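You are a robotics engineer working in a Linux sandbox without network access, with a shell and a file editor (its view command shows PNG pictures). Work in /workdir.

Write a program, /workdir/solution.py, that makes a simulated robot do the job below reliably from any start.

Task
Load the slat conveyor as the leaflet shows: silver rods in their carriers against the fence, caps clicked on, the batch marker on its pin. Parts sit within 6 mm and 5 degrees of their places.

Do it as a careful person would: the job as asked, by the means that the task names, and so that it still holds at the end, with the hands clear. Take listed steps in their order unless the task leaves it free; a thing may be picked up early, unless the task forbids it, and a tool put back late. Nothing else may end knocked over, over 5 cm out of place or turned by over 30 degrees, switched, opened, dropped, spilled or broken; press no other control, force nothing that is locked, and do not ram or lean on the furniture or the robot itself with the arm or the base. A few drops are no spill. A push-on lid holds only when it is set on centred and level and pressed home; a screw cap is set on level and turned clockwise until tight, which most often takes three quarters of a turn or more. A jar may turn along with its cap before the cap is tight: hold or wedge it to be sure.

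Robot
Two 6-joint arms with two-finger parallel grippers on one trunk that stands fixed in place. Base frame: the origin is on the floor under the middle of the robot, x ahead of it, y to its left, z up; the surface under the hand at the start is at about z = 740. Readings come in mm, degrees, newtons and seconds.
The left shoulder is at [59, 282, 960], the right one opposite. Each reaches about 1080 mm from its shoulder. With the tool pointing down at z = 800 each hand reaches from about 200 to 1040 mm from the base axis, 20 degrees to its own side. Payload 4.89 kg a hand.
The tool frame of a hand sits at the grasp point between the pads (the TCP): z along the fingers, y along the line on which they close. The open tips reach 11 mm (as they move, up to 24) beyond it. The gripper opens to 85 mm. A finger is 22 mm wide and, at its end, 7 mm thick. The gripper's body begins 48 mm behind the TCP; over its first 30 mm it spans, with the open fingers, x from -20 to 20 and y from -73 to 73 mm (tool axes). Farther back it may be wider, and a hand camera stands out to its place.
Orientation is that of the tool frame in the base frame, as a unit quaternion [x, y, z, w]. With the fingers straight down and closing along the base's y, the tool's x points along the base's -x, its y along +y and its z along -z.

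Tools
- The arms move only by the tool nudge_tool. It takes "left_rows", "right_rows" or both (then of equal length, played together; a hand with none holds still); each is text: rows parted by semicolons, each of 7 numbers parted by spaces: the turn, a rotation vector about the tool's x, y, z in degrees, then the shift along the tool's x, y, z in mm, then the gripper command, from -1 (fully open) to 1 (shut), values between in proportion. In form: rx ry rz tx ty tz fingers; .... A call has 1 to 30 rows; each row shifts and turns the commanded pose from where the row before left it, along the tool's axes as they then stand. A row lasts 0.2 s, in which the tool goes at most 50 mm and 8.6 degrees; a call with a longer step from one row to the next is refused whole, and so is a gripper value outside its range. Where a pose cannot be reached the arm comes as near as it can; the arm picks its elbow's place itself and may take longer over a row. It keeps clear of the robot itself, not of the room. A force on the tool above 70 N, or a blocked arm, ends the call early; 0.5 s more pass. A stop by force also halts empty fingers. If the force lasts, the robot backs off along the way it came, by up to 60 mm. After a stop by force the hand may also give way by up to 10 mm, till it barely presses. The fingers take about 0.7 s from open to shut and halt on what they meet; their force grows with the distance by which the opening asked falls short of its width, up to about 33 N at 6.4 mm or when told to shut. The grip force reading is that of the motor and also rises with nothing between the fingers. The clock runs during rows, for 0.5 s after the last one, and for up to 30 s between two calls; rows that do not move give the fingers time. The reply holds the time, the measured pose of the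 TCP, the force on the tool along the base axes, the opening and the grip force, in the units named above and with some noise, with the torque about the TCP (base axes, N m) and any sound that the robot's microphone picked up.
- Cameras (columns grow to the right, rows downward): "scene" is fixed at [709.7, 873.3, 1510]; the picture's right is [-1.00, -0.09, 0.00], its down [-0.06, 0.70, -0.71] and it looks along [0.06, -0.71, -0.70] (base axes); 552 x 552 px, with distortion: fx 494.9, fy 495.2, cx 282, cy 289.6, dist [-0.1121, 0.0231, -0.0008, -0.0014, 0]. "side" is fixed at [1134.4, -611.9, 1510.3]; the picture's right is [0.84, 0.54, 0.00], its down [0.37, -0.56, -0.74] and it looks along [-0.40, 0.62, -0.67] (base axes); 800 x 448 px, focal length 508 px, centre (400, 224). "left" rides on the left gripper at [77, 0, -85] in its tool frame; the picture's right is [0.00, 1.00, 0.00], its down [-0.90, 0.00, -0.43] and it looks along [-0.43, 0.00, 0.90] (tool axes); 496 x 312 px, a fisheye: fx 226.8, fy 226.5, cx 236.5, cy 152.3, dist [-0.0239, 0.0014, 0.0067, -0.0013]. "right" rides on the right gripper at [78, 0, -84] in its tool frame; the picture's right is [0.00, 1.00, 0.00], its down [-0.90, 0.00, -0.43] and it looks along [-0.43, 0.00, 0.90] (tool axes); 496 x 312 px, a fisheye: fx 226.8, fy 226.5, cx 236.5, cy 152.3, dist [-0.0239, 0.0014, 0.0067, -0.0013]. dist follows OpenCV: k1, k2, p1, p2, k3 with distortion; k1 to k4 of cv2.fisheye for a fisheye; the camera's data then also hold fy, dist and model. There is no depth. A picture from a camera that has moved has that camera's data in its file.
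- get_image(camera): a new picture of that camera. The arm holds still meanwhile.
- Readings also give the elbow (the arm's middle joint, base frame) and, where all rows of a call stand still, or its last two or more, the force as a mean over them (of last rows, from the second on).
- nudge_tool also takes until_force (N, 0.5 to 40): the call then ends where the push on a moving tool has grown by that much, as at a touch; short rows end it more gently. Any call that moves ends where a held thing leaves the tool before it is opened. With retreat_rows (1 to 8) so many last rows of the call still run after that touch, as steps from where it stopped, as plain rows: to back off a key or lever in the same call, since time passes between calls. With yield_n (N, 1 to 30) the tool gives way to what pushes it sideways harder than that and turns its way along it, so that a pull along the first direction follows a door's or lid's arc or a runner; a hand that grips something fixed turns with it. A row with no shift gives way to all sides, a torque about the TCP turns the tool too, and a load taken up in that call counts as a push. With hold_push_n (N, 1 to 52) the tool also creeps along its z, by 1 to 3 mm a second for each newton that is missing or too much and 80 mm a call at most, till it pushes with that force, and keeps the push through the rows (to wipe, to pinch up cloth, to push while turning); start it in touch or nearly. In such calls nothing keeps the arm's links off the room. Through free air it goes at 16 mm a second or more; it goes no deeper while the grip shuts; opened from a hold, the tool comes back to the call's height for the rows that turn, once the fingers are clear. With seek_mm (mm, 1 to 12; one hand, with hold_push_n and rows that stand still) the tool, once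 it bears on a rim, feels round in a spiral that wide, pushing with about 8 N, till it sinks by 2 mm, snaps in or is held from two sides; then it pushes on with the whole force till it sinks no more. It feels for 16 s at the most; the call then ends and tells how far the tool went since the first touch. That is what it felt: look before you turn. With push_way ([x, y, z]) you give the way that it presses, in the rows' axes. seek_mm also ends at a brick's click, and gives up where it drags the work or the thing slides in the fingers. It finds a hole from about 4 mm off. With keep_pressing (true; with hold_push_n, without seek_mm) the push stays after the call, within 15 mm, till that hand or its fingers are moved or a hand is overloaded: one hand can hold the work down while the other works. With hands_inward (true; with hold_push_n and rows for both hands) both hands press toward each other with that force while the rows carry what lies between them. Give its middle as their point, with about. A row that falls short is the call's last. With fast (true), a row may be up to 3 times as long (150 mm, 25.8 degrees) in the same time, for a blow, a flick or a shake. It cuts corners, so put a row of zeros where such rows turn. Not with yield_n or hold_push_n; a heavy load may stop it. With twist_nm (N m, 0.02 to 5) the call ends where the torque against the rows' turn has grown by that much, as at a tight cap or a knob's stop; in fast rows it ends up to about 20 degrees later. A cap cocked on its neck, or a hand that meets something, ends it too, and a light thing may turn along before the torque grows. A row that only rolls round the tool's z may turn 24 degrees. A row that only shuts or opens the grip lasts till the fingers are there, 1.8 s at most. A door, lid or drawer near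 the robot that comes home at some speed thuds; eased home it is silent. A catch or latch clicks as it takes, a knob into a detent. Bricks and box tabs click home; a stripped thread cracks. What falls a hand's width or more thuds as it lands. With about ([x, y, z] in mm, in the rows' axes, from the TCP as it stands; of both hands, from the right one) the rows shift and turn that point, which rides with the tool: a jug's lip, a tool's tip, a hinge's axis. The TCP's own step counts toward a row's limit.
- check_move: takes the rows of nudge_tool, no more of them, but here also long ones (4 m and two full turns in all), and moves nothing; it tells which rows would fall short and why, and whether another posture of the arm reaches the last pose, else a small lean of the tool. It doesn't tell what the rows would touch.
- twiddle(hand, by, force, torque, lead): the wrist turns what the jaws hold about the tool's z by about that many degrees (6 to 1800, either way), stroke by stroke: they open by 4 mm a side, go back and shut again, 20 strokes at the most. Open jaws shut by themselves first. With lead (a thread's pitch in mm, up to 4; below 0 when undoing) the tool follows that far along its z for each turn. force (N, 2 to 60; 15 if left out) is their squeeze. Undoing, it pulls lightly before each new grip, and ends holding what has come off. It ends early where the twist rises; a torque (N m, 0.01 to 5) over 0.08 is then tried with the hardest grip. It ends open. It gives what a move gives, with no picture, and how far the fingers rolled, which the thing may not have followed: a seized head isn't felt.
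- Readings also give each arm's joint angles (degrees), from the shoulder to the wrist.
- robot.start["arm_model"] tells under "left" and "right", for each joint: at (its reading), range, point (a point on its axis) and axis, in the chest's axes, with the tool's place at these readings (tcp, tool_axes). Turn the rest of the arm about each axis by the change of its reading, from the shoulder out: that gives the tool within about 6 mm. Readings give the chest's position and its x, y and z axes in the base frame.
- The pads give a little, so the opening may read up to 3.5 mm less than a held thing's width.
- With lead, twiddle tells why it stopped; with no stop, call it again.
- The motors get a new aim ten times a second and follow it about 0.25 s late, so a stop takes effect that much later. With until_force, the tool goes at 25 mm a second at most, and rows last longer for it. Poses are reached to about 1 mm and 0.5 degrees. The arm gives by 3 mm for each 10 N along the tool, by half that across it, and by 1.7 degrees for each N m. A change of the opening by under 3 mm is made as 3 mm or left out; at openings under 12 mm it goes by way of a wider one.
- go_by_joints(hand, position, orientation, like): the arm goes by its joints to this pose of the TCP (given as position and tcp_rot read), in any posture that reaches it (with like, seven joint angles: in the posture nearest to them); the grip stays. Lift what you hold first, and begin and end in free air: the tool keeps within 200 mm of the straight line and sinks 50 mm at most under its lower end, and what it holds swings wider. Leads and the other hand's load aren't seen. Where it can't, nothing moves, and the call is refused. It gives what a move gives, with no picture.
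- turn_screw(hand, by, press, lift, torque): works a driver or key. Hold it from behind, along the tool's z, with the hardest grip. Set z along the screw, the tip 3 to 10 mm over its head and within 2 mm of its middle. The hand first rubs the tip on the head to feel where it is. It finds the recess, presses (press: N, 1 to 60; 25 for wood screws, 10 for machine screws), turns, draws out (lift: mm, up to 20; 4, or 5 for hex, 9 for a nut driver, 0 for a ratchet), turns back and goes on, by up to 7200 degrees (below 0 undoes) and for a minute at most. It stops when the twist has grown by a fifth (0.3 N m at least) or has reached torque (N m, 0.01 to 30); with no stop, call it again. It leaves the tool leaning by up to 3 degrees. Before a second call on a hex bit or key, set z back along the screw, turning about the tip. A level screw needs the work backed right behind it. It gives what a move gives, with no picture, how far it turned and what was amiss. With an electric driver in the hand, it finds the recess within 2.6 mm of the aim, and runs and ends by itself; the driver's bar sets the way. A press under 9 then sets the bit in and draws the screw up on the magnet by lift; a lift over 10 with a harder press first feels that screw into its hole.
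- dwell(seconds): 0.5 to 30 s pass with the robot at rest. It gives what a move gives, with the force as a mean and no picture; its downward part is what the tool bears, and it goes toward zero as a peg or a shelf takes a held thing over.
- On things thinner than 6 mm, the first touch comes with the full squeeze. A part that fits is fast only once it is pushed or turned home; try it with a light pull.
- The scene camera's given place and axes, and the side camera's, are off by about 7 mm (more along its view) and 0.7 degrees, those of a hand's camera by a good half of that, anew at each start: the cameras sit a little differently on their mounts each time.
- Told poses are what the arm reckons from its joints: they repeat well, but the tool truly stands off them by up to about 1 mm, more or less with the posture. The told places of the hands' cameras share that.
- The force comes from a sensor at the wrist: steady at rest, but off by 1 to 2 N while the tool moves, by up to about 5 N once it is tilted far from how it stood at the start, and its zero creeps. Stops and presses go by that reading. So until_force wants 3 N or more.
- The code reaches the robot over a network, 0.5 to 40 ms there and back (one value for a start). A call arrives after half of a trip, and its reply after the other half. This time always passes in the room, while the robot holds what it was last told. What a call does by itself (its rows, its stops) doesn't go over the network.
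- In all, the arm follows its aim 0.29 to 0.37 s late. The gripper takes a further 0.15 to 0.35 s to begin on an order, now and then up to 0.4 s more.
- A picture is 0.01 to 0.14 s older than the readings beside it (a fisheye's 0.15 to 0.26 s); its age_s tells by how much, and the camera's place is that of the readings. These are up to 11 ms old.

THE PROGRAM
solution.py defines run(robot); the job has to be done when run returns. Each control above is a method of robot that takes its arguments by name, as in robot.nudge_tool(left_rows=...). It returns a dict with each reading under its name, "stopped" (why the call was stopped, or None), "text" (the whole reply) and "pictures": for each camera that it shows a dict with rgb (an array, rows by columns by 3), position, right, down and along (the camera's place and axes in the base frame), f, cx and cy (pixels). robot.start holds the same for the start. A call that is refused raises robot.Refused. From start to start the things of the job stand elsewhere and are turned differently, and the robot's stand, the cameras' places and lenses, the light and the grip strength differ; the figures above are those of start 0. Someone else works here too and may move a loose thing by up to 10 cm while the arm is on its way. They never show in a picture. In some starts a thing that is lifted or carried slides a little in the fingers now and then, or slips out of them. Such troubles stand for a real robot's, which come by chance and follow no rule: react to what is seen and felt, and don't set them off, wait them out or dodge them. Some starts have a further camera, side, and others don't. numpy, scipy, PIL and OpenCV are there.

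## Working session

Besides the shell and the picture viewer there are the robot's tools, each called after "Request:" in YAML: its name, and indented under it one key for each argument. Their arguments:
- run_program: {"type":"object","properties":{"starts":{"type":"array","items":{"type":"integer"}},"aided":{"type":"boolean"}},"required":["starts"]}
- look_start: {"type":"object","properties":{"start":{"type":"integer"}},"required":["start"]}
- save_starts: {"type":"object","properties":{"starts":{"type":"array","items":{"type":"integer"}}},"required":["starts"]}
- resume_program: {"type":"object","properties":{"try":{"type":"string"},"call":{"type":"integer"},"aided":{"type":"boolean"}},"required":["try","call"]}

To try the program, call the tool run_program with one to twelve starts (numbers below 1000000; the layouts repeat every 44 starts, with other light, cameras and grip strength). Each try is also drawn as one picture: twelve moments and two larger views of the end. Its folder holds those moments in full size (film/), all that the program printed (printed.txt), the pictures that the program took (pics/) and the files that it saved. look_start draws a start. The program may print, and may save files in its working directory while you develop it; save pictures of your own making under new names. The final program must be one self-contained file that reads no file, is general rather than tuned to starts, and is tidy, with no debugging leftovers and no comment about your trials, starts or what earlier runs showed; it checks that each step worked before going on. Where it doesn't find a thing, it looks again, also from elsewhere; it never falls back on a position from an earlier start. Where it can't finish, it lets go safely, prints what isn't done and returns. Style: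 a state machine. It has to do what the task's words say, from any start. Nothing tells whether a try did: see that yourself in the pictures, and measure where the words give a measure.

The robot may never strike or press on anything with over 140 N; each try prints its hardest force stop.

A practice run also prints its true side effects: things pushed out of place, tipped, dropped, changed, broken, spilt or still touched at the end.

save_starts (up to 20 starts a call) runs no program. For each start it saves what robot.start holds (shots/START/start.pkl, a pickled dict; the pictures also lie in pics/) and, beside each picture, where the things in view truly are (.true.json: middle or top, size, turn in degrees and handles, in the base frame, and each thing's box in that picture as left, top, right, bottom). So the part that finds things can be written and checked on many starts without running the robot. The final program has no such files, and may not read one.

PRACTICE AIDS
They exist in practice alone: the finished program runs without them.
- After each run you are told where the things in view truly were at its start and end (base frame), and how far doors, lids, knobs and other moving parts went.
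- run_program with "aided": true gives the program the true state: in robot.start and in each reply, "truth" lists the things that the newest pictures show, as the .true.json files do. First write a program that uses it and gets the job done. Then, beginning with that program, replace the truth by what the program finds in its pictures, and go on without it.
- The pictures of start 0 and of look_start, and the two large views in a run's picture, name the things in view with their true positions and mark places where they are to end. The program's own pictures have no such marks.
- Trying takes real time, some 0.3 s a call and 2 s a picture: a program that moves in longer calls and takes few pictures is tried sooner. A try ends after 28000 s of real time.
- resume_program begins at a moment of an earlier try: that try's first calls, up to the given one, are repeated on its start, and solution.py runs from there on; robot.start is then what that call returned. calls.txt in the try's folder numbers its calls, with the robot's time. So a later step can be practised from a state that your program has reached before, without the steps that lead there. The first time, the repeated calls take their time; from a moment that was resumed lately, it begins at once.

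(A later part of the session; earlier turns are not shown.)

```bash
mkdir -p /workdir/w/src && cd /workdir/w/src && df -h /workdir | tail -1 && cat > s1_basics.py <<'E'
"""Loads the slat conveyor: rods against the fence, marker on its pin, caps clicked on.

Lengths are in mm and angles in degrees. All planning is done in the conveyor's
frame: its origin is on the table midway between the wheels, X points at the
fence, Y at the pin and Z up. A tool pose is [X, Y, Z, yaw, pitch]. With yaw and
pitch 0 the fingers point down and close along Y; pitch swings them toward +X.
"""
import copy
import itertools
from dataclasses import dataclass, field, replace

import cv2
import numpy as np
from scipy.ndimage import gaussian_filter1d
from scipy.optimize import least_squares
from scipy.spatial.transform import Rotation

X, Y, Z = np.eye(3)

# The conveyor, and the load that the leaflet shows from the pin's end on.
TABLE_HEIGHT = 740.0
TABLE_AREA = np.array([[-315.0, -660.0], [420.0, 660.0]])
BELT_TOP, SLAT_PITCH = 75.2, 29.0
CARRIER_PLATES, CARRIER_HALF_WIDTH, NOTCH_BOTTOM = ((-45.8, -38.4), (32.5, 39.8)), 23.9, 91.3
WHEEL_FACES, WHEEL_Y, WHEEL_Z, WHEEL_RADIUS = (52.9, 61.3), 232.3, 40.7, 36.4
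FENCE = np.array([[58.3, -225.0, 88.7], [63.4, 199.6, 125.0]])
LABEL = np.array([[-61.6, -100.2, 31.3], [-61.6, 100.2, 57.6]])
PIN, PIN_LENGTH = np.array([0.0, 203.0, BELT_TOP]), 24.0
SLOT_SIZES = (25, 20, 32, 20, 25, 32, 20)
SLOT_Y = (5 - 2 * np.arange(7)) * SLAT_PITCH
CAP_COLOURS = {20: "red", 25: "blue", 32: "yellow"}
ROD_LENGTH, NECK_LENGTH, NECK_STEP = 180.0, 18.0, 2.0
CAP_LENGTH, CAP_ENGAGED = 18.0, 15.5
MARKER_LENGTH, MARKER_SIZE = 62.0, 28
LEAFLET_WIDTH, LEAFLET_LENGTH, LEAFLET_LEAN = 360.0, 320.0, 30.0

FULL_OPENING = 85.0


def unit(v):
    v = np.asarray(v, float)
    return v / (np.linalg.norm(v, axis=-1, keepdims=True) + 1e-12)


def wrap(angle):
    return (angle + 180.0) % 360.0 - 180.0


def heading(v):
    return np.degrees(np.arctan2(v[1], v[0]))


def level(angle):
    return np.array([np.cos(np.radians(angle)), np.sin(np.radians(angle)), 0.0])


def turn(vector):
    return cv2.Rodrigues(np.radians(np.asarray(vector, float)))[0]


def turn_between(first, second):
    """The rotation vector, in the first axes, that takes them to the second."""
    return np.degrees(Rotation.from_matrix(first.T @ second).as_rotvec())


def grid(*ranges):
    return np.stack(np.meshgrid(*ranges, indexing="ij"), -1).reshape(-1, len(ranges)).astype(float)


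def tool_axes(pose):
    """The tool's x, y and z as columns, for one pose or a stack of them."""
    yaw, pitch = np.moveaxis(np.radians(np.asarray(pose, float)[..., 3:]), -1, 0)
    cy, sy, cp, sp = np.cos(yaw), np.sin(yaw), np.cos(pitch), np.sin(pitch)
    rows = ([-cp * cy, -sy, sp * cy], [-cp * sy, cy, sp * sy], [-sp, 0 * sp, -cp])
    return np.stack([np.stack(row, -1) for row in rows], -2)


def shifted(pose, shift):
    return pose + np.r_[shift, 0.0, 0.0]


def between(first, last, step, turn_step=8.3):
    """The poses after the first on the way to the last, in steps no longer than given."""
    change = last - first
    count = max(np.linalg.norm(change[:3]) / step, np.linalg.norm(change[3:]) / turn_step)
    count = max(1, int(np.ceil(count)))
    return first + np.arange(1, count + 1)[:, None] / count * change


class Frame:
    """The conveyor's place in the robot's base frame: x, y, z and yaw."""

    def __init__(self, place):
        self.place = np.array(place, float)
        self.origin, self.axes = self.place[:3], turn(Z * self.place[3])

    def to_base(self, position, axes):
        return position @ self.axes.T + self.origin, self.axes @ axes

    def from_base(self, position, axes):
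        return (position - self.origin) @ self.axes, self.axes.T @ axes


class Camera:
    """A picture with the place and the lens that it was taken with."""

    def __init__(self, picture):
        self.rgb = np.ascontiguousarray(picture["rgb"])
        self.position = np.array(picture["position"], float)
        u, _, vt = np.linalg.svd(np.array([picture[k] for k in ("right", "down", "along")], float).T)
        self.axes = u @ vt
        self.focal = np.array([picture["f"], picture.get("fy", picture["f"])], float)
        self.centre = np.array([picture["cx"], picture["cy"]], float)
        self.dist = np.array(picture.get("dist", np.zeros(5)), float)
        self.fisheye = picture.get("model") == "fisheye"
        self.usable = np.ones(self.rgb.shape[:2], np.float32)
        self.channels = {}

    def placed(self, position, axes):
        other = copy.copy(self)
        other.position, other.axes = position, axes
        return other

    def nudged(self, twist):
        return self.placed(self.position + self.axes @ twist[:3], self.axes @ turn(twist[3:]))

    def within(self, frame):
        return self.placed(*frame.from_base(self.position, self.axes))

    def _stretch(self, square):
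        terms = self.dist[:4] if self.fisheye else self.dist[[0, 1, 4]]
        return np.polyval(np.r_[terms[::-1], 1.0], np.minimum(square, 1.7))

    def project(self, points):
        local = (points - self.position) @ self.axes
        off = np.hypot(local[..., 0], local[..., 1]) + 1e-9
        radius = np.arctan2(off, local[..., 2]) if self.fisheye else off / np.maximum(local[..., 2], 1.0)
        scale = radius * self._stretch(radius ** 2) / off
        return local[..., :2] * scale[..., None] * self.focal + self.centre

    def rays(self, pixels):
        plane = (np.asarray(pixels, float) - self.centre) / self.focal
        seen = np.linalg.norm(plane, axis=-1, keepdims=True) + 1e-9
        radius = seen
        for _ in range(8):
            radius = seen / self._stretch(radius ** 2)
        angle = radius if self.fisheye else np.arctan(radius)
        return np.concatenate([plane / seen * np.sin(angle), np.cos(angle)], -1) @ self.axes.T

    def on_level(self, pixels, height):
        rays = self.rays(pixels)
        return self.position + rays * (height - self.position[2]) / np.minimum(rays[..., 2:], -1e-3)


def sample(image, pixels):
    """The image's values at pixels of any array shape; zero outside."""
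    flat = np.asarray(pixels, np.float32).reshape(-1, 2)
    padded = np.resize(flat, (len(flat) // 1024 + 1, 1024, 2)) if len(flat) else np.zeros((1, 1, 2), np.float32)
    values = cv2.remap(image, padded, None, cv2.INTER_LINEAR)
    return values.reshape(-1, *image.shape[2:])[:len(flat)].reshape(pixels.shape[:-1] + image.shape[2:])
E
cat > s2_arm.py <<'E'


# ---------------------------------------------------------------- the arms

class Trouble(Exception):
    """A step did not work out, so the scene has to be looked at again."""


class Reach:
    """Closed-form kinematics of one arm, enough to tell which poses it can take."""

    def __init__(self, start, name):
        model = start["arm_model"][name]
        chest = np.array(start["chest axes"], float).T
        points = np.array(model["point"], float) @ chest.T + start["chest position"]
        tcp = chest @ model["tcp"] + start["chest position"]
        across, tool = unit(chest @ model["axis"][1]), unit(chest @ model["axis"][6])
        self.base = points[0]
        self.length = sum(np.linalg.norm(np.cross(points[a] - points[b], across)) for a, b in ((3, 1), (4, 3)))
        self.offset = (points[6] - points[0]) @ across
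        self.wrist = np.linalg.norm(np.cross(points[6] - points[5], tool))
        self.hand = abs((points[5] - tcp) @ tool)
        self.roll_limit = model["range"][6][1]

    def solve(self, frame, poses):
        """Spare reach, spare roll and the centres of the wrist's housings for each pose."""
        poses = np.atleast_2d(poses)
        position, axes = frame.to_base(poses[:, :3], tool_axes(poses))
        closing, pointing = axes[..., 1], axes[..., 2]
        wrist = position - self.hand * pointing
        out = wrist - self.base
        span = np.maximum(np.hypot(out[:, 0], out[:, 1]), abs(self.offset) + 1)
        bearing = np.arctan2(out[:, 1], out[:, 0]) - np.arcsin(self.offset / span)
        across = np.stack([-np.sin(bearing), np.cos(bearing), 0 * bearing], -1)
        link = unit(np.cross(pointing, across))
        knuckle = wrist - self.wrist * link
        forearm = knuckle - self.offset * across
        stretch = np.linalg.norm(forearm - self.base, axis=1)
        roll = np.degrees(np.arctan2(-(link * closing).sum(1), (np.cross(link, pointing) * closing).sum(1)))
        rough = poses[:, 3] + frame.place[3] - np.degrees(bearing)
        roll = rough + wrap(roll - rough)
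        spare = np.minimum(self.length - stretch, stretch - 250.0)
        spare = np.where(np.abs((pointing * across).sum(1)) < 0.93, spare, -1.0)
        housings = (np.stack([wrist, knuckle, forearm], 1) - frame.origin) @ frame.axes
        return spare, self.roll_limit - np.abs(roll), housings

    def allows(self, frame, poses):
        spare, roll, _ = self.solve(frame, poses)
        return bool(spare.min() > 10.0 and roll.min() > 4.0)


class Arm:
    """Moves one hand through poses in the conveyor's frame and takes its pictures."""

    def __init__(self, robot, name, frame):
        self.robot, self.name, self.frame = robot, name, frame
        self.side = 1.0 if name == "left" else -1.0
        self.reach = Reach(robot.start, name)
        self.reading = robot.start
        self.opening = FULL_OPENING
        self.mount = np.zeros(6)
        self.sounds = []
        self.pose = np.zeros(5)
        self._adopt_reading()

    @property
    def width(self):
        return self.reading[self.name + "_width"]

    @property
    def force(self):
        return np.array(self.reading[self.name + "_force"], float) @ self.frame.axes

    def measured(self):
        position = np.array(self.reading[self.name + "_position"], float)
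        return self.frame.from_base(position, Rotation.from_quat(self.reading[self.name + "_tcp_rot"]).as_matrix())

    def reaches(self, poses):
        return self.reach.allows(self.frame, poses)

    def rebase(self, frame):
        self.aim = frame.from_base(*self.frame.to_base(*self.aim))
        self.frame = frame
        self._name_pose()

    def _adopt_reading(self):
        self.aim = self.measured()
        self._name_pose()

    def _name_pose(self):
        position, axes = self.aim
        yaw = self.pose[3] + wrap(heading(axes[:, 1]) - 90.0 - self.pose[3])
        self.pose = np.r_[position, yaw, np.degrees(np.arctan2(axes[:, 2] @ level(yaw), -axes[2, 2]))]

    def _send(self, rows, **options):
        fingers = 1.0 - 2.0 * self.opening / FULL_OPENING
        text = "; ".join(" ".join(f"{value:.4f}" for value in (*row, fingers)) for row in rows)
        try:
            self.reading = self.robot.nudge_tool(**{self.name + "_rows": text}, **options)
        except self.robot.Refused as refusal:
            self._adopt_reading()
            raise Trouble(f"a move was refused ({refusal})") from None
        if self.reading.get("heard"):
            self.sounds.append(str(self.reading["heard"]))
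        return self.reading["stopped"]

    def follow(self, poses, rest=0, **options):
        """Plays one row for each pose. Returns why it was stopped, or None."""
        poses = np.vstack([self.pose, poses] + [poses[-1]] * rest)
        for first in range(0, len(poses) - 1, 30):
            part, rows = poses[first:first + 31], []
            for pose in part[1:]:
                (position, axes), self.aim = self.aim, (pose[:3], tool_axes(pose))
                rows.append(np.r_[turn_between(axes, self.aim[1]), (pose[:3] - position) @ axes])
            stopped = self._send(rows, **options)
            position, axes = self.measured()
            self.pose = part[-1]
            if stopped:
                line = np.vstack([part[:1]] + [between(a, b, 0.1, 0.2) for a, b in zip(part, part[1:])])
                apart = np.linalg.norm(line[:, :3] - position, axis=1)
                self.pose = line[np.argmin(apart + 100 * np.linalg.norm(tool_axes(line) - axes, axis=(1, 2)))]
                self.aim = (self.pose[:3], tool_axes(self.pose))
            astray = np.linalg.norm(position - self.aim[0]), np.linalg.norm(turn_between(axes, self.aim[1]))
            if astray[0] > 4.0 + np.linalg.norm(self.force) / 2.5 or astray[1] > 2.5:
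                self._adopt_reading()
                stopped = stopped or "the arm fell short"
            if stopped:
                return stopped
        return None

    def move(self, pose, step=25.0, **options):
        return self.follow(between(self.pose, pose, step), **options)

    def shift(self, shift, step=25.0, **options):
        return self.move(shifted(self.pose, shift), step, **options)

    def trim(self, pose, tolerance=0.4):
        """Corrects the aim until the measured pose is the given one."""
        for _ in range(4):
            position, axes = self.measured()
            twist = turn_between(axes, tool_axes(pose))
            if np.linalg.norm(pose[:3] - position) < tolerance and np.linalg.norm(twist) < 0.6:
                break
            twist *= np.linalg.norm(twist) > 0.35
            self._send([np.r_[twist, (pose[:3] - position) @ axes], np.zeros(6)])
        self.pose, self.aim = pose, (pose[:3], tool_axes(pose))

    def grip(self, opening):
        self.opening = opening
        self._send([np.zeros(6)])
        return self.width

    def picture(self):
        """A picture at the place that the robot tells for its camera, in the base frame."""
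        return Camera(self.robot.get_image(camera=self.name)["pictures"][self.name])
E
cat > ../dev_log.py <<'E'


# ================= development wrapper (not part of the final file)
import pickle as _pickle, time as _time, traceback as _tb


class _Logged:
    def __init__(s, robot):
        s._r = robot; s.start = robot.start; s.Refused = robot.Refused
        s._f = open('log.pkl', 'wb'); s.n = 0; s.t = 0
        _pickle.dump(('start', {}, dict(robot.start)), s._f)

    def __getattr__(s, name):
        def call(**kw):
            r = getattr(s._r, name)(**kw); s.n += 1; s.t = r.get('time', s.t)
            _pickle.dump((name, kw, dict(r)), s._f); s._f.flush()
            if r.get('stopped') and 'as much as was asked' not in r['stopped']: print('   [call %d t=%.0f] STOP %s' % (s.n, s.t, r['stopped']))
            if r.get('heard'): print('   [call %d t=%.0f] heard %s' % (s.n, s.t, r['heard']))
            return r
        return call

    def note(s, name, data):
        _pickle.dump(('note', name, data), s._f); s._f.flush()
E
cat > ../coll.py <<'E'
def masks(rgb):
    hsv=cv2.cvtColor(rgb,cv2.COLOR_RGB2HSV).astype(int);h,s,v=hsv[...,0],hsv[...,1],hsv[...,2]
    return ((h>=4)&(h<=16)&(s>150)&(v>90)),((h>=21)&(h<=34)&(s>120)&(v>90))
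def find(cams):
    a=np.radians(np.arange(-90,91,45))
    W=np.array([[sx*58,sy*232+30*np.sin(t),40+33*np.cos(t)] for sx in(-1,1) for sy in(-1,1) for t in a])
    Fe=np.array([[60,y,112] for y in np.linspace(-220,195,12)])
    M=[[cv2.GaussianBlur(m.astype(np.float32),(0,0),2.5) for m in masks(c.rgb)] for c in cams]
    def score(G):
        tot=np.zeros(len(G));c_,s_=np.cos(np.radians(G[:,2:3])),np.sin(np.radians(G[:,2:3]))
        for P,k in((W,0),(Fe,1)):
            Q=np.stack([G[:,:1]+c_*P[:,0]-s_*P[:,1],G[:,1:2]+s_*P[:,0]+c_*P[:,1],np.broadcast_to(740+P[:,2],(len(G),len(P)))],-1)
            for c,m in zip(cams,M): tot+=sample(m[k],c.project(Q)).mean(1)
        return tot
    G=grid(np.arange(700,1200,15.),np.arange(-250,300,20.),np.arange(-30,31,3.))
    b=G[score(G).argmax()]
    G=b+grid(np.arange(-12,13,2.),np.arange(-20,21,2.),np.arange(-3,3.1,.5))
    s=score(G);return G[s.argmax()]
VIEWS=[(-170,400,260,0,0),(-100,440,200,-90,0),(-100,290,190,-90,0),(-150,110,230,0,0),(-40,100,195,60,0),(-150,90,150,0,55)]
def run(robot):
    robot=_Logged(robot)
    g=find([Camera(robot.start['pictures'][k]) for k in('scene','left','right')]);print(g)
    fr=Frame([g[0],g[1],740,g[2]]);robot.note('frame',fr.place)
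    arms=[Arm(robot,n,fr) for n in('left','right')]
    def park(a): print('park',a.move(np.r_[fr.from_base(np.array([520,a.side*480,1060.]),np.eye(3))[0],0,0],48))
    park(arms[1])
    for a in arms:
        for v in VIEWS:
            p=np.array(v,float)*[1,a.side,1,a.side,1]
            while not a.reaches(p): p[0]-=5
            s=a.move(p,48,rest=2)
            print(a.name,p,s,np.round(a.measured()[0]-p[:3],1),a.reach.solve(fr,p)[:2],a.reading[a.name+'_joint angles'],a.reading['time'])
            a.picture()
        a.move(shifted(a.pose,[0,0,60]));park(a)
E
cd /workdir/w && cat src/s1_basics.py src/s2_arm.py dev_log.py coll.py > ../solution.py && python -c "
import sys; sys.path.insert(0,'/workdir')
import solution as S,pickle,numpy as np
d=pickle.load(open('../shots/1/start.pkl','rb'))
for n in('left','right'):
    r=S.Reach(d,n);print(vars(r))
print(S.find([S.Camera(d['pictures'][k]) for k in('scene','left','right')]))
"
```

```text
/dev/vda        252G  1.6G   80G   2% /
{'base': array([ 60. , 420.1, 959.8]), 'length': np.float64(817.0053297496772), 'offset': np.float64(-134.00552200247557), 'wrist': np.float64(99.94343400133904), 'hand': np.float64(242.099999999758), 'roll_limit': 175.0}
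{'base': array([  60. , -419.9,  959.8]), 'length': np.float64(817.0974276412146), 'offset': np.float64(134.05122965373013), 'wrist': np.float64(100.06179388157754), 'hand': np.float64(242.07378213345183), 'roll_limit': 175.0}
[951. -50.   0.]
```

Request:
run_program:
  starts: [0,1,2,4,6,7,9,10,12,14,15,16]
  aided: true

```text
start 0: the program ran to its end; ended at 43 s after 29 calls; force stops 0; side effects: none; picture: runs/008_start0/film.png
truly, at the start (base frame, mm): medium silver rod middle [720.0, -284.0, 752.0], turned -95.0 degrees; thin silver rod middle [711.0, 522.0, 750.0], turned -80.0 degrees; thick silver rod middle [736.0, 360.0, 756.0], turned 94.0 degrees; thin silver rod middle [788.0, -225.0, 750.0], turned 95.0 degrees; medium silver rod middle [754.0, 423.0, 752.0], turned -97.0 degrees; thick silver rod middle [764.0, -344.0, 756.0], turned 95.0 degrees; thin silver rod middle [715.0, 302.0, 750.0], turned -95.0 degrees; batch marker middle [889.0, 360.0, 771.0], turned -72.0 degrees; blue rod cap middle [734.0, 196.0, 749.0], turned 105.0 degrees; red rod cap middle [770.0, 3.0, 749.0], turned -161.0 degrees; yellow rod cap middle [684.0, -165.0, 749.0], turned 45.0 degrees; red rod cap middle [664.0, 209.0, 749.0], turned -9.0 degrees; blue rod cap middle [753.0, -133.0, 749.0], turned -115.0 degrees; yellow rod cap middle [715.0, 125.0, 749.0], turned 29.0 degrees; red rod cap middle [668.0, -36.0, 749.0], turned 85.0 degrees
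truly, at the end (base frame, mm): medium silver rod middle [720.0, -284.0, 752.0], turned -95.0 degrees; thin silver rod middle [711.0, 522.0, 750.0], turned -80.0 degrees; thick silver rod middle [736.0, 360.0, 756.0], turned 94.0 degrees; thin silver rod middle [788.0, -225.0, 750.0], turned 95.0 degrees; medium silver rod middle [754.0, 423.0, 752.0], turned -97.0 degrees; thick silver rod middle [764.0, -344.0, 756.0], turned 95.0 degrees; thin silver rod middle [715.0, 302.0, 750.0], turned -95.0 degrees; batch marker middle [889.0, 360.0, 771.0], turned -72.0 degrees; blue rod cap middle [734.0, 196.0, 749.0], turned 105.0 degrees; red rod cap middle [770.0, 3.0, 749.0], turned -161.0 degrees; yellow rod cap middle [684.0, -165.0, 749.0], turned 45.0 degrees; red rod cap middle [664.0, 209.0, 749.0], turned -9.0 degrees; blue rod cap middle [753.0, -133.0, 749.0], turned -115.0 degrees; yellow rod cap middle [715.0, 125.0, 749.0], turned 29.0 degrees; red rod cap middle [668.0, -36.0, 749.0], turned 85.0 degrees
[906.  52.   0.]
park None
left [-170.  400.  260.    0.    0.] None [-0.3  0.2 -0.7] (array([187.1166419]), array([160.86078892])) [-14.1, 25.7, 0.0, 79.4, 105.1, 90.0, -14.1] 3.7
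left [-100.  440.  200.  -90.    0.] None [-0.2  0.5 -0.7] (array([142.16106331]), array([69.17982039])) [-15.8, 38.0, 0.0, 68.8, 106.9, 90.0, -105.7] 7.0
left [-100.  290.  190.  -90.    0.] None [-0.7  0.  -0.7] (array([144.82379667]), array([80.66972152])) [-4.3, 38.5, 0.0, 69.6, 108.1, 90.0, -94.1] 9.0
left [-150.  110.  230.    0.    0.] None [-0.2  0.2 -1.2] (array([138.53920509]), array([165.06921985])) [10.0, 35.8, 0.0, 68.1, 104.1, 90.1, 10.1] 12.3
left [-40. 100. 195.  60.   0.] None [-0.1 -0.1 -1.7] (array([47.18093906]), array([105.69172722])) [9.3, 55.0, 0.0, 39.1, 94.0, 89.9, 69.4] 15.1
left [-150.   90.  150.    0.   55.] None [ 0.2  0.3 -1.8] (array([245.39727788]), array([165.91343405])) [15.5, 42.0, 0.0, 105.5, 201.6, 102.6, 9.1] 18.2
park None
right [-170. -400.  260.   -0.    0.] None [-0.3  0.3 -0.4] (array([184.14942821]), array([169.74359697])) [-5.2, 26.1, 0.0, 78.7, 104.8, 90.2, -5.2] 24.4
right [-100. -440.  200.   90.    0.] None [ 0.   0.3 -0.5] (array([144.66304327]), array([77.14694535])) [-7.9, 37.8, 0.0, 69.2, 106.8, 90.0, -97.7] 27.8
right [-100. -290.  190.   90.    0.] None [-0.1  0.3 -0.6] (array([127.42015231]), array([88.68880214])) [3.7, 41.2, 0.0, 64.8, 105.8, 90.0, -86.2] 29.7
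right [-150. -110.  230.   -0.    0.] None [-0.5 -0.2 -0.8] (array([98.28690106]), array([157.32782178])) [17.6, 42.2, 0.0, 57.1, 99.3, 90.0, 17.5] 33.1
right [ -45. -100.  195.  -60.    0.] None [ 0.   0.1 -1.2] (array([14.07642827]), array([98.79171201])) [16.2, 63.9, 0.0, 21.9, 85.9, 90.2, 76.1] 35.8
right [-150.  -90.  150.   -0.   55.] None [-0.2 -0.3 -0.7] (array([265.01889978]), array([159.89087472])) [25.2, 46.1, 0.0, 95.2, 193.4, 110.4, 14.9] 39.0
park None

start 1: the program ran to its end; ended at 44 s after 29 calls; force stops 0; side effects: none; picture: runs/008_start1/film.png
truly, at the start (base frame, mm): medium silver rod middle [786.0, -414.0, 752.0], turned -81.0 degrees; thin silver rod middle [819.0, 402.0, 750.0], turned -97.0 degrees; thick silver rod middle [746.0, 247.0, 756.0], turned 90.0 degrees; thin silver rod middle [755.0, -315.0, 750.0], turned 78.0 degrees; medium silver rod middle [831.0, 318.0, 752.0], turned -79.0 degrees; thick silver rod middle [808.0, -500.0, 756.0], turned 86.0 degrees; thin silver rod middle [786.0, 195.0, 750.0], turned -95.0 degrees; batch marker middle [1072.0, 359.0, 771.0], turned 174.0 degrees; blue rod cap middle [697.0, 97.0, 749.0], turned 79.0 degrees; red rod cap middle [696.0, -94.0, 749.0], turned -118.0 degrees; yellow rod cap middle [745.0, -244.0, 749.0], turned -49.0 degrees; red rod cap middle [774.0, 139.0, 749.0], turned 173.0 degrees; blue rod cap middle [767.0, -175.0, 749.0], turned -71.0 degrees; yellow rod cap middle [800.0, -100.0, 749.0], turned 6.0 degrees; red rod cap middle [755.0, 31.0, 749.0], turned 154.0 degrees
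truly, at the end (base frame, mm): medium silver rod middle [786.0, -414.0, 752.0], turned -81.0 degrees; thin silver rod middle [819.0, 402.0, 750.0], turned -97.0 degrees; thick silver rod middle [746.0, 247.0, 756.0], turned 90.0 degrees; thin silver rod middle [755.0, -315.0, 750.0], turned 78.0 degrees; medium silver rod middle [831.0, 318.0, 752.0], turned -79.0 degrees; thick silver rod middle [808.0, -500.0, 756.0], turned 86.0 degrees; thin silver rod middle [786.0, 195.0, 750.0], turned -95.0 degrees; batch marker middle [1072.0, 359.0, 771.0], turned 174.0 degrees; blue rod cap middle [697.0, 97.0, 749.0], turned 79.0 degrees; red rod cap middle [696.0, -94.0, 749.0], turned -118.0 degrees; yellow rod cap middle [745.0, -244.0, 749.0], turned -49.0 degrees; red rod cap middle [774.0, 139.0, 749.0], turned 173.0 degrees; blue rod cap middle [767.0, -175.0, 749.0], turned -71.0 degrees; yellow rod cap middle [800.0, -100.0, 749.0], turned 6.0 degrees; red rod cap middle [755.0, 31.0, 749.0], turned 154.0 degrees
[951. -50.   0.]
park None
left [-170.  400.  260.    0.    0.] None [-0.4  0.8 -0.3] (array([143.07608901]), array([169.89273605])) [-5.2, 32.3, 0.0, 69.0, 101.4, 90.0, -5.2] 4.4
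left [-100.  440.  200.  -90.    0.] None [ 0.   0.  -0.6] (array([101.39765405]), array([77.4326739])) [-7.5, 44.5, 0.0, 57.5, 101.8, 90.2, -97.4] 7.8
left [-100.  290.  190.  -90.    0.] None [-0.2  0.  -0.9] (array([85.37011536]), array([88.31881223])) [3.3, 47.9, 0.0, 53.0, 100.7, 89.9, -86.6] 9.7
left [-150.  110.  230.    0.    0.] None [-0.6 -0.1 -0.8] (array([60.7297102]), array([158.44289682])) [16.6, 49.1, 0.0, 44.9, 94.0, 90.1, 16.4] 13.1
left [-85. 100. 195.  60.   0.] None [-0.3  0.3 -0.9] (array([10.39883707]), array([99.02655001])) [16.0, 65.7, 0.0, 18.2, 83.7, 90.1, 75.9] 15.8
left [-150.   90.  150.    0.   55.] None [-0.3  0.1 -0.7] (array([228.65514595]), array([161.09960444])) [23.4, 49.4, 0.0, 88.0, 190.1, 109.1, 13.7] 19.0
park None
right [-170. -400.  260.   -0.    0.] None [-0.1  0.3 -0.4] (array([145.85461192]), array([161.90385329])) [-13.1, 32.0, 0.0, 69.5, 101.5, 90.0, -13.1] 25.7
right [-100. -440.  200.   90.    0.] None [ 0.1  0.3 -0.6] (array([99.17976035]), array([70.2169867])) [-14.9, 44.6, 0.0, 57.3, 102.0, 89.6, -104.7] 29.1
right [-100. -290.  190.   90.    0.] None [ 0.4  0.5 -0.3] (array([101.3163945]), array([81.06080105])) [-3.9, 45.1, 0.0, 57.9, 103.2, 90.0, -93.8] 31.0
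right [-150. -110.  230.   -0.    0.] None [-0.4  0.9 -1. ] (array([97.74221124]), array([165.50117577])) [9.6, 42.3, 0.0, 57.1, 99.6, 90.0, 9.6] 34.4
right [ -50. -100.  195.  -60.    0.] None [-0.5  0.6 -1.1] (array([14.18622235]), array([105.93669686])) [9.2, 63.9, 0.0, 21.9, 85.9, 90.2, 69.3] 37.1
right [-150.  -90.  150.   -0.   55.] None [-0.8  0.4 -0.9] (array([279.88317036]), array([166.50189917])) [14.6, 45.2, 0.0, 98.0, 197.5, 101.9, 8.4] 40.2
park None

start 2: the program ran to its end; ended at 42 s after 29 calls; force stops 0; side effects: none; picture: runs/008_start2/film.png
truly, at the start (base frame, mm): medium silver rod middle [771.0, -229.0, 752.0], turned -92.0 degrees; thin silver rod middle [711.0, 571.0, 750.0], turned -84.0 degrees; thick silver rod middle [784.0, 400.0, 756.0], turned 95.0 degrees; thin silver rod middle [755.0, -149.0, 750.0], turned 105.0 degrees; medium silver rod middle [767.0, 472.0, 752.0], turned -82.0 degrees; thick silver rod middle [770.0, -290.0, 756.0], turned 86.0 degrees; thin silver rod middle [723.0, 334.0, 750.0], turned -93.0 degrees; batch marker middle [925.0, 433.0, 771.0], turned 152.0 degrees; blue rod cap middle [612.0, 267.0, 749.0], turned 64.0 degrees; red rod cap middle [704.0, 6.0, 749.0], turned -136.0 degrees; yellow rod cap middle [792.0, 36.0, 749.0], turned 30.0 degrees; red rod cap middle [785.0, 219.0, 749.0], turned 100.0 degrees; blue rod cap middle [723.0, -64.0, 749.0], turned 46.0 degrees; yellow rod cap middle [725.0, 240.0, 749.0], turned 87.0 degrees; red rod cap middle [705.0, 108.0, 749.0], turned -1.0 degrees
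truly, at the end (base frame, mm): medium silver rod middle [771.0, -229.0, 752.0], turned -92.0 degrees; thin silver rod middle [711.0, 571.0, 750.0], turned -84.0 degrees; thick silver rod middle [784.0, 400.0, 756.0], turned 95.0 degrees; thin silver rod middle [755.0, -149.0, 750.0], turned 105.0 degrees; medium silver rod middle [767.0, 472.0, 752.0], turned -82.0 degrees; thick silver rod middle [770.0, -290.0, 756.0], turned 86.0 degrees; thin silver rod middle [723.0, 334.0, 750.0], turned -93.0 degrees; batch marker middle [925.0, 433.0, 771.0], turned 152.0 degrees; blue rod cap middle [612.0, 267.0, 749.0], turned 64.0 degrees; red rod cap middle [704.0, 6.0, 749.0], turned -136.0 degrees; yellow rod cap middle [792.0, 36.0, 749.0], turned 30.0 degrees; red rod cap middle [785.0, 219.0, 749.0], turned 100.0 degrees; blue rod cap middle [723.0, -64.0, 749.0], turned 46.0 degrees; yellow rod cap middle [725.0, 240.0, 749.0], turned 87.0 degrees; red rod cap middle [705.0, 108.0, 749.0], turned -1.0 degrees
[ 8.99e+02  9.60e+01 -5.00e-01]
park None
left [-170.  400.  260.    0.    0.] None [0.3 0.  0.1] (array([186.67604034]), array([156.49445213])) [-18.0, 25.7, 0.0, 79.2, 105.1, 89.8, -18.5] 4.2
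left [-100.  440.  200.  -90.    0.] None [ 0.7  0.2 -0.7] (array([139.48197842]), array([65.28012217])) [-19.3, 38.5, 0.0, 68.0, 106.4, 89.8, -109.7] 7.4
left [-100.  290.  190.  -90.    0.] None [-0.1 -0.3 -0.2] (array([152.08715292]), array([76.64066053])) [-7.9, 37.5, 0.0, 71.2, 108.7, 89.8, -98.3] 9.2
left [-150.  110.  230.    0.    0.] None [ 0.  -0.  -0.4] (array([157.41946581]), array([169.08313982])) [6.5, 33.1, 0.0, 72.3, 105.3, 90.1, 6.0] 12.4
left [-40. 100. 195.  60.   0.] None [ 0.5 -0.6 -0.8] (array([65.24614381]), array([109.18046941])) [6.4, 51.4, 0.0, 45.6, 96.8, 90.0, 65.5] 15.0
left [-150.   90.  150.    0.   55.] None [ 0.  -0.1 -1.1] (array([218.45832164]), array([169.01622895])) [10.9, 40.0, 0.0, 110.2, 204.9, 98.6, 6.0] 18.0
park None
right [-170. -400.  260.   -0.    0.] None [0.1 0.4 0.1] (array([187.83903138]), array([174.09499135])) [-1.3, 25.6, 0.0, 79.4, 105.1, 90.2, -0.9] 23.8
right [-100. -440.  200.   90.    0.] None [ 0.   0.  -0.4] (array([151.91043347]), array([81.04381552])) [-4.5, 36.7, 0.0, 70.9, 107.4, 89.9, -94.2] 27.1
right [-100. -290.  190.   90.    0.] None [-0.2  0.3 -0.1] (array([124.79434987]), array([92.62392238])) [7.1, 41.6, 0.0, 64.0, 105.4, 89.8, -82.6] 28.9
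right [-150. -110.  230.   -0.    0.] None [ 0.3  0.5 -0.3] (array([83.97471179]), array([153.51068564])) [21.0, 45.0, 0.0, 52.2, 97.1, 90.1, 21.3] 32.1
right [ -55. -100.  195.  -60.    0.] None [-0.4  0.3 -0.9] (array([10.37391416]), array([95.17295404])) [19.4, 65.7, 0.0, 18.2, 83.8, 90.1, 79.9] 34.7
right [-150.  -90.  150.   -0.   55.] None [-0.3 -0.   0. ] (array([242.26557056]), array([156.78382525])) [29.3, 47.9, 0.0, 90.8, 190.1, 113.8, 18.1] 37.7
park None

start 4: the program ran to its end; ended at 44 s after 29 calls; force stops 0; side effects: none; picture: runs/008_start4/film.png
truly, at the start (base frame, mm): medium silver rod middle [753.0, -187.0, 752.0], turned -84.0 degrees; thin silver rod middle [738.0, 593.0, 750.0], turned -108.0 degrees; thick silver rod middle [703.0, 449.0, 756.0], turned 93.0 degrees; thin silver rod middle [774.0, -133.0, 750.0], turned 87.0 degrees; medium silver rod middle [720.0, 505.0, 752.0], turned -87.0 degrees; thick silver rod middle [827.0, -292.0, 756.0], turned 55.0 degrees; thin silver rod middle [725.0, 400.0, 750.0], turned -90.0 degrees; batch marker middle [915.0, 547.0, 771.0], turned -8.0 degrees; blue rod cap middle [765.0, 248.0, 749.0], turned 92.0 degrees; red rod cap middle [749.0, 120.0, 749.0], turned -7.0 degrees; yellow rod cap middle [750.0, -63.0, 749.0], turned 123.0 degrees; red rod cap middle [718.0, 250.0, 749.0], turned -124.0 degrees; blue rod cap middle [793.0, 166.0, 749.0], turned -177.0 degrees; yellow rod cap middle [637.0, 212.0, 749.0], turned 140.0 degrees; red rod cap middle [665.0, 137.0, 749.0], turned 165.0 degrees
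truly, at the end (base frame, mm): medium silver rod middle [753.0, -187.0, 752.0], turned -84.0 degrees; thin silver rod middle [738.0, 593.0, 750.0], turned -108.0 degrees; thick silver rod middle [703.0, 449.0, 756.0], turned 93.0 degrees; thin silver rod middle [774.0, -133.0, 750.0], turned 87.0 degrees; medium silver rod middle [720.0, 505.0, 752.0], turned -87.0 degrees; thick silver rod middle [827.0, -292.0, 756.0], turned 55.0 degrees; thin silver rod middle [725.0, 400.0, 750.0], turned -90.0 degrees; batch marker middle [915.0, 547.0, 771.0], turned -8.0 degrees; blue rod cap middle [765.0, 248.0, 749.0], turned 92.0 degrees; red rod cap middle [749.0, 120.0, 749.0], turned -7.0 degrees; yellow rod cap middle [750.0, -63.0, 749.0], turned 123.0 degrees; red rod cap middle [718.0, 250.0, 749.0], turned -124.0 degrees; blue rod cap middle [793.0, 166.0, 749.0], turned -177.0 degrees; yellow rod cap middle [637.0, 212.0, 749.0], turned 140.0 degrees; red rod cap middle [665.0, 137.0, 749.0], turned 165.0 degrees
[885. 136.   0.]
park None
left [-170.  400.  260.    0.    0.] None [ 0.6  0.7 -0.3] (array([197.59397577]), array([153.34100556])) [-21.7, 24.2, 0.0, 81.4, 105.7, 90.0, -21.7] 5.0
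left [-100.  440.  200.  -90.    0.] None [ 0.2  0.3 -0.9] (array([149.66786069]), array([62.45139814])) [-22.6, 37.1, 0.0, 70.4, 107.4, 90.1, -112.4] 8.2
left [-100.  290.  190.  -90.    0.] None [ 0.6  0.2 -0.4] (array([168.85638718]), array([73.88049211])) [-11.1, 35.3, 0.0, 74.9, 110.1, 90.0, -101.0] 10.1
left [-150.  110.  230.    0.    0.] None [ 0.5 -0.2 -0.7] (array([180.90830017]), array([171.62258412])) [3.3, 29.6, 0.0, 77.9, 107.7, 89.8, 3.3] 13.4
left [-40. 100. 195.  60.   0.] None [ 0.8  0.  -1.3] (array([88.86646912]), array([111.37011012])) [3.6, 47.1, 0.0, 53.7, 100.6, 89.8, 63.3] 16.1
left [-150.   90.  150.    0.   55.] None [ 0.4 -0.1 -1.3] (array([189.5005017]), array([170.93635569])) [7.0, 38.0, 0.0, 115.0, 207.8, 95.7, 4.0] 19.2
park None
right [-170. -400.  260.   -0.    0.] None [ 0.6  0.6 -0.5] (array([190.14789706]), array([173.09383862])) [1.9, 25.4, 0.0, 79.8, 105.1, 90.0, 1.9] 25.2
right [-100. -440.  200.   90.    0.] None [ 0.4  0.3 -0.5] (array([156.67165488]), array([83.56444675])) [-1.4, 36.1, 0.0, 72.0, 107.9, 90.0, -91.2] 28.5
right [-100. -290.  190.   90.    0.] None [ 0.7  0.5 -0.7] (array([123.28459554]), array([95.14609788])) [10.1, 41.9, 0.0, 63.5, 105.3, 89.9, -79.6] 30.4
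right [-150. -110.  230.   -0.    0.] None [ 0.4  0.2 -0.7] (array([75.06738358]), array([151.08789324])) [23.9, 46.4, 0.0, 49.8, 96.3, 90.0, 23.8] 33.7
right [ -65. -100.  195.  -60.    0.] None [ 0.2  0.  -1.2] (array([11.14584225]), array([92.73991009])) [22.3, 65.7, 0.0, 18.3, 83.8, 90.1, 82.4] 36.4
right [-150.  -90.  150.   -0.   55.] None [ 0.   0.1 -0.5] (array([227.89692864]), array([154.75484795])) [32.8, 49.3, 0.0, 87.7, 187.4, 116.6, 20.2] 39.5
park None

start 6: the program ran to its end; ended at 41 s after 29 calls; force stops 0; side effects: none; picture: runs/008_start6/film.png
truly, at the start (base frame, mm): medium silver rod middle [812.0, -337.0, 752.0], turned -97.0 degrees; thin silver rod middle [739.0, 476.0, 750.0], turned -121.0 degrees; thick silver rod middle [754.0, 320.0, 756.0], turned 94.0 degrees; thin silver rod middle [705.0, -256.0, 750.0], turned 94.0 degrees; medium silver rod middle [724.0, 384.0, 752.0], turned -87.0 degrees; thick silver rod middle [804.0, -410.0, 756.0], turned 85.0 degrees; thin silver rod middle [757.0, 227.0, 750.0], turned -111.0 degrees; batch marker middle [1038.0, 316.0, 771.0], turned -18.0 degrees; blue rod cap middle [735.0, 148.0, 749.0], turned -169.0 degrees; red rod cap middle [653.0, -193.0, 749.0], turned -154.0 degrees; yellow rod cap middle [744.0, -182.0, 749.0], turned 160.0 degrees; red rod cap middle [623.0, 179.0, 749.0], turned 110.0 degrees; blue rod cap middle [691.0, -61.0, 749.0], turned -51.0 degrees; yellow rod cap middle [765.0, 17.0, 749.0], turned -164.0 degrees; red rod cap middle [710.0, 95.0, 749.0], turned -123.0 degrees
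truly, at the end (base frame, mm): medium silver rod middle [812.0, -337.0, 752.0], turned -97.0 degrees; thin silver rod middle [739.0, 476.0, 750.0], turned -121.0 degrees; thick silver rod middle [754.0, 320.0, 756.0], turned 94.0 degrees; thin silver rod middle [705.0, -256.0, 750.0], turned 94.0 degrees; medium silver rod middle [724.0, 384.0, 752.0], turned -87.0 degrees; thick silver rod middle [804.0, -410.0, 756.0], turned 85.0 degrees; thin silver rod middle [757.0, 227.0, 750.0], turned -111.0 degrees; batch marker middle [1038.0, 316.0, 771.0], turned -18.0 degrees; blue rod cap middle [735.0, 148.0, 749.0], turned -169.0 degrees; red rod cap middle [653.0, -193.0, 749.0], turned -154.0 degrees; yellow rod cap middle [744.0, -182.0, 749.0], turned 160.0 degrees; red rod cap middle [623.0, 179.0, 749.0], turned 110.0 degrees; blue rod cap middle [691.0, -61.0, 749.0], turned -51.0 degrees; yellow rod cap middle [765.0, 17.0, 749.0], turned -164.0 degrees; red rod cap middle [710.0, 95.0, 749.0], turned -123.0 degrees
[ 8.97e+02 -4.00e+00  5.00e-01]
park None
left [-170.  400.  260.    0.    0.] None [0.3 0.2 0.2] (array([198.67995663]), array([166.06921184])) [-9.5, 24.0, 0.0, 81.7, 105.7, 89.9, -9.0] 3.8
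left [-100.  440.  200.  -90.    0.] None [ 1.  -0.1 -0.4] (array([157.62238262]), array([73.80030157])) [-11.7, 36.0, 0.0, 72.2, 108.1, 89.9, -101.3] 7.0
left [-100.  290.  190.  -90.    0.] None [0.4 0.2 0.1] (array([147.96012927]), array([85.57876657])) [0.0, 38.1, 0.0, 70.0, 108.1, 89.9, -89.5] 8.8
left [-150.  110.  230.    0.    0.] None [ 0.3 -0.2 -1. ] (array([126.37552195]), array([160.02925921])) [14.5, 37.6, 0.0, 65.1, 103.1, 90.0, 15.1] 12.0
left [-40. 100. 195.  60.   0.] None [ 0.3  0.2 -0.7] (array([37.0998788]), array([101.29258587])) [13.2, 57.4, 0.0, 34.4, 91.7, 90.1, 73.5] 14.6
left [-150.   90.  150.    0.   55.] None [ 0.3  0.1 -0.9] (array([267.54652321]), array([161.89679856])) [21.6, 43.5, 0.0, 101.4, 198.0, 108.1, 13.0] 17.6
park None
right [-170. -400.  260.   -0.    0.] None [-0.2  0.1 -0.3] (array([192.56748702]), array([164.20798643])) [-10.3, 24.9, 0.0, 80.5, 105.4, 89.9, -10.9] 23.5
right [-100. -440.  200.   90.    0.] None [-0.4  0.1 -0.5] (array([149.93119762]), array([72.15640168])) [-12.3, 36.9, 0.0, 70.7, 107.5, 90.1, -102.5] 26.7
right [-100. -290.  190.   90.    0.] None [ 0.4 -0.1  0. ] (array([144.74181294]), array([83.80543712])) [-0.7, 38.7, 0.0, 69.1, 107.7, 90.1, -90.8] 28.5
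right [-150. -110.  230.   -0.    0.] None [-0.1 -0.1 -0.9] (array([128.85313444]), array([161.8774749])) [13.7, 37.4, 0.0, 65.3, 102.7, 90.2, 13.1] 31.7
right [ -40. -100.  195.  -60.    0.] None [ 0.4 -0.2 -1.3] (array([38.66847665]), array([102.90605854])) [12.6, 57.0, 0.0, 35.4, 92.3, 90.2, 72.0] 34.3
right [-150.  -90.  150.   -0.   55.] None [ 0.  -0.2 -1. ] (array([261.35717758]), array([163.39538494])) [20.2, 43.0, 0.0, 102.6, 198.9, 106.1, 11.5] 37.3
park None

start 7: the program ran to its end; ended at 43 s after 29 calls; force stops 0; side effects: none; picture: runs/008_start7/film.png
truly, at the start (base frame, mm): medium silver rod middle [880.0, -279.0, 752.0], turned -90.0 degrees; thin silver rod middle [905.0, 554.0, 750.0], turned -122.0 degrees; thick silver rod middle [831.0, 348.0, 756.0], turned 94.0 degrees; thin silver rod middle [823.0, -192.0, 750.0], turned 62.0 degrees; medium silver rod middle [847.0, 413.0, 752.0], turned -89.0 degrees; thick silver rod middle [805.0, -360.0, 756.0], turned 89.0 degrees; thin silver rod middle [775.0, 300.0, 750.0], turned -90.0 degrees; batch marker middle [1023.0, 424.0, 771.0], turned 0.0 degrees; blue rod cap middle [734.0, 130.0, 749.0], turned -104.0 degrees; red rod cap middle [717.0, -12.0, 749.0], turned 154.0 degrees; yellow rod cap middle [723.0, -282.0, 749.0], turned -118.0 degrees; red rod cap middle [697.0, 191.0, 749.0], turned 141.0 degrees; blue rod cap middle [721.0, -95.0, 749.0], turned 76.0 degrees; yellow rod cap middle [806.0, 30.0, 749.0], turned -124.0 degrees; red rod cap middle [676.0, 117.0, 749.0], turned 59.0 degrees
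truly, at the end (base frame, mm): medium silver rod middle [880.0, -279.0, 752.0], turned -90.0 degrees; thin silver rod middle [905.0, 554.0, 750.0], turned -122.0 degrees; thick silver rod middle [831.0, 348.0, 756.0], turned 94.0 degrees; thin silver rod middle [823.0, -192.0, 750.0], turned 62.0 degrees; medium silver rod middle [847.0, 413.0, 752.0], turned -89.0 degrees; thick silver rod middle [805.0, -360.0, 756.0], turned 89.0 degrees; thin silver rod middle [775.0, 300.0, 750.0], turned -90.0 degrees; batch marker middle [1023.0, 424.0, 771.0], turned 0.0 degrees; blue rod cap middle [734.0, 130.0, 749.0], turned -104.0 degrees; red rod cap middle [717.0, -12.0, 749.0], turned 154.0 degrees; yellow rod cap middle [723.0, -282.0, 749.0], turned -118.0 degrees; red rod cap middle [697.0, 191.0, 749.0], turned 141.0 degrees; blue rod cap middle [721.0, -95.0, 749.0], turned 76.0 degrees; yellow rod cap middle [806.0, 30.0, 749.0], turned -124.0 degrees; red rod cap middle [676.0, 117.0, 749.0], turned 59.0 degrees
[ 9.57e+02  5.20e+01 -5.00e-01]
park None
left [-170.  400.  260.    0.    0.] None [-0.4  0.4  0.5] (array([136.90454592]), array([161.29126094])) [-13.3, 33.3, 0.0, 67.5, 100.8, 89.8, -13.7] 4.9
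left [-100.  440.  200.  -90.    0.] None [ 0.4  0.  -0.1] (array([89.40177216]), array([69.68545238])) [-14.9, 46.4, 0.0, 54.1, 100.4, 89.8, -105.5] 8.1
left [-100.  290.  190.  -90.    0.] None [ 0.1  0.  -0.5] (array([93.28544443]), array([80.38321449])) [-4.1, 46.6, 0.0, 55.3, 101.9, 90.1, -94.6] 9.9
left [-150.  110.  230.    0.    0.] None [ 0.  -0.3 -0.9] (array([92.45719366]), array([166.33890064])) [9.2, 43.5, 0.0, 54.9, 98.2, 89.9, 8.8] 13.1
left [-55. 100. 195.  60.   0.] None [-0.1  0.3 -1.5] (array([13.10031263]), array([106.62853872])) [8.9, 64.4, 0.0, 21.0, 85.3, 90.0, 68.4] 15.7
left [-150.   90.  150.    0.   55.] None [ 0.2  0.6 -0.8] (array([275.72751233]), array([167.18663058])) [14.0, 45.4, 0.0, 97.1, 196.5, 101.1, 7.7] 18.8
park None
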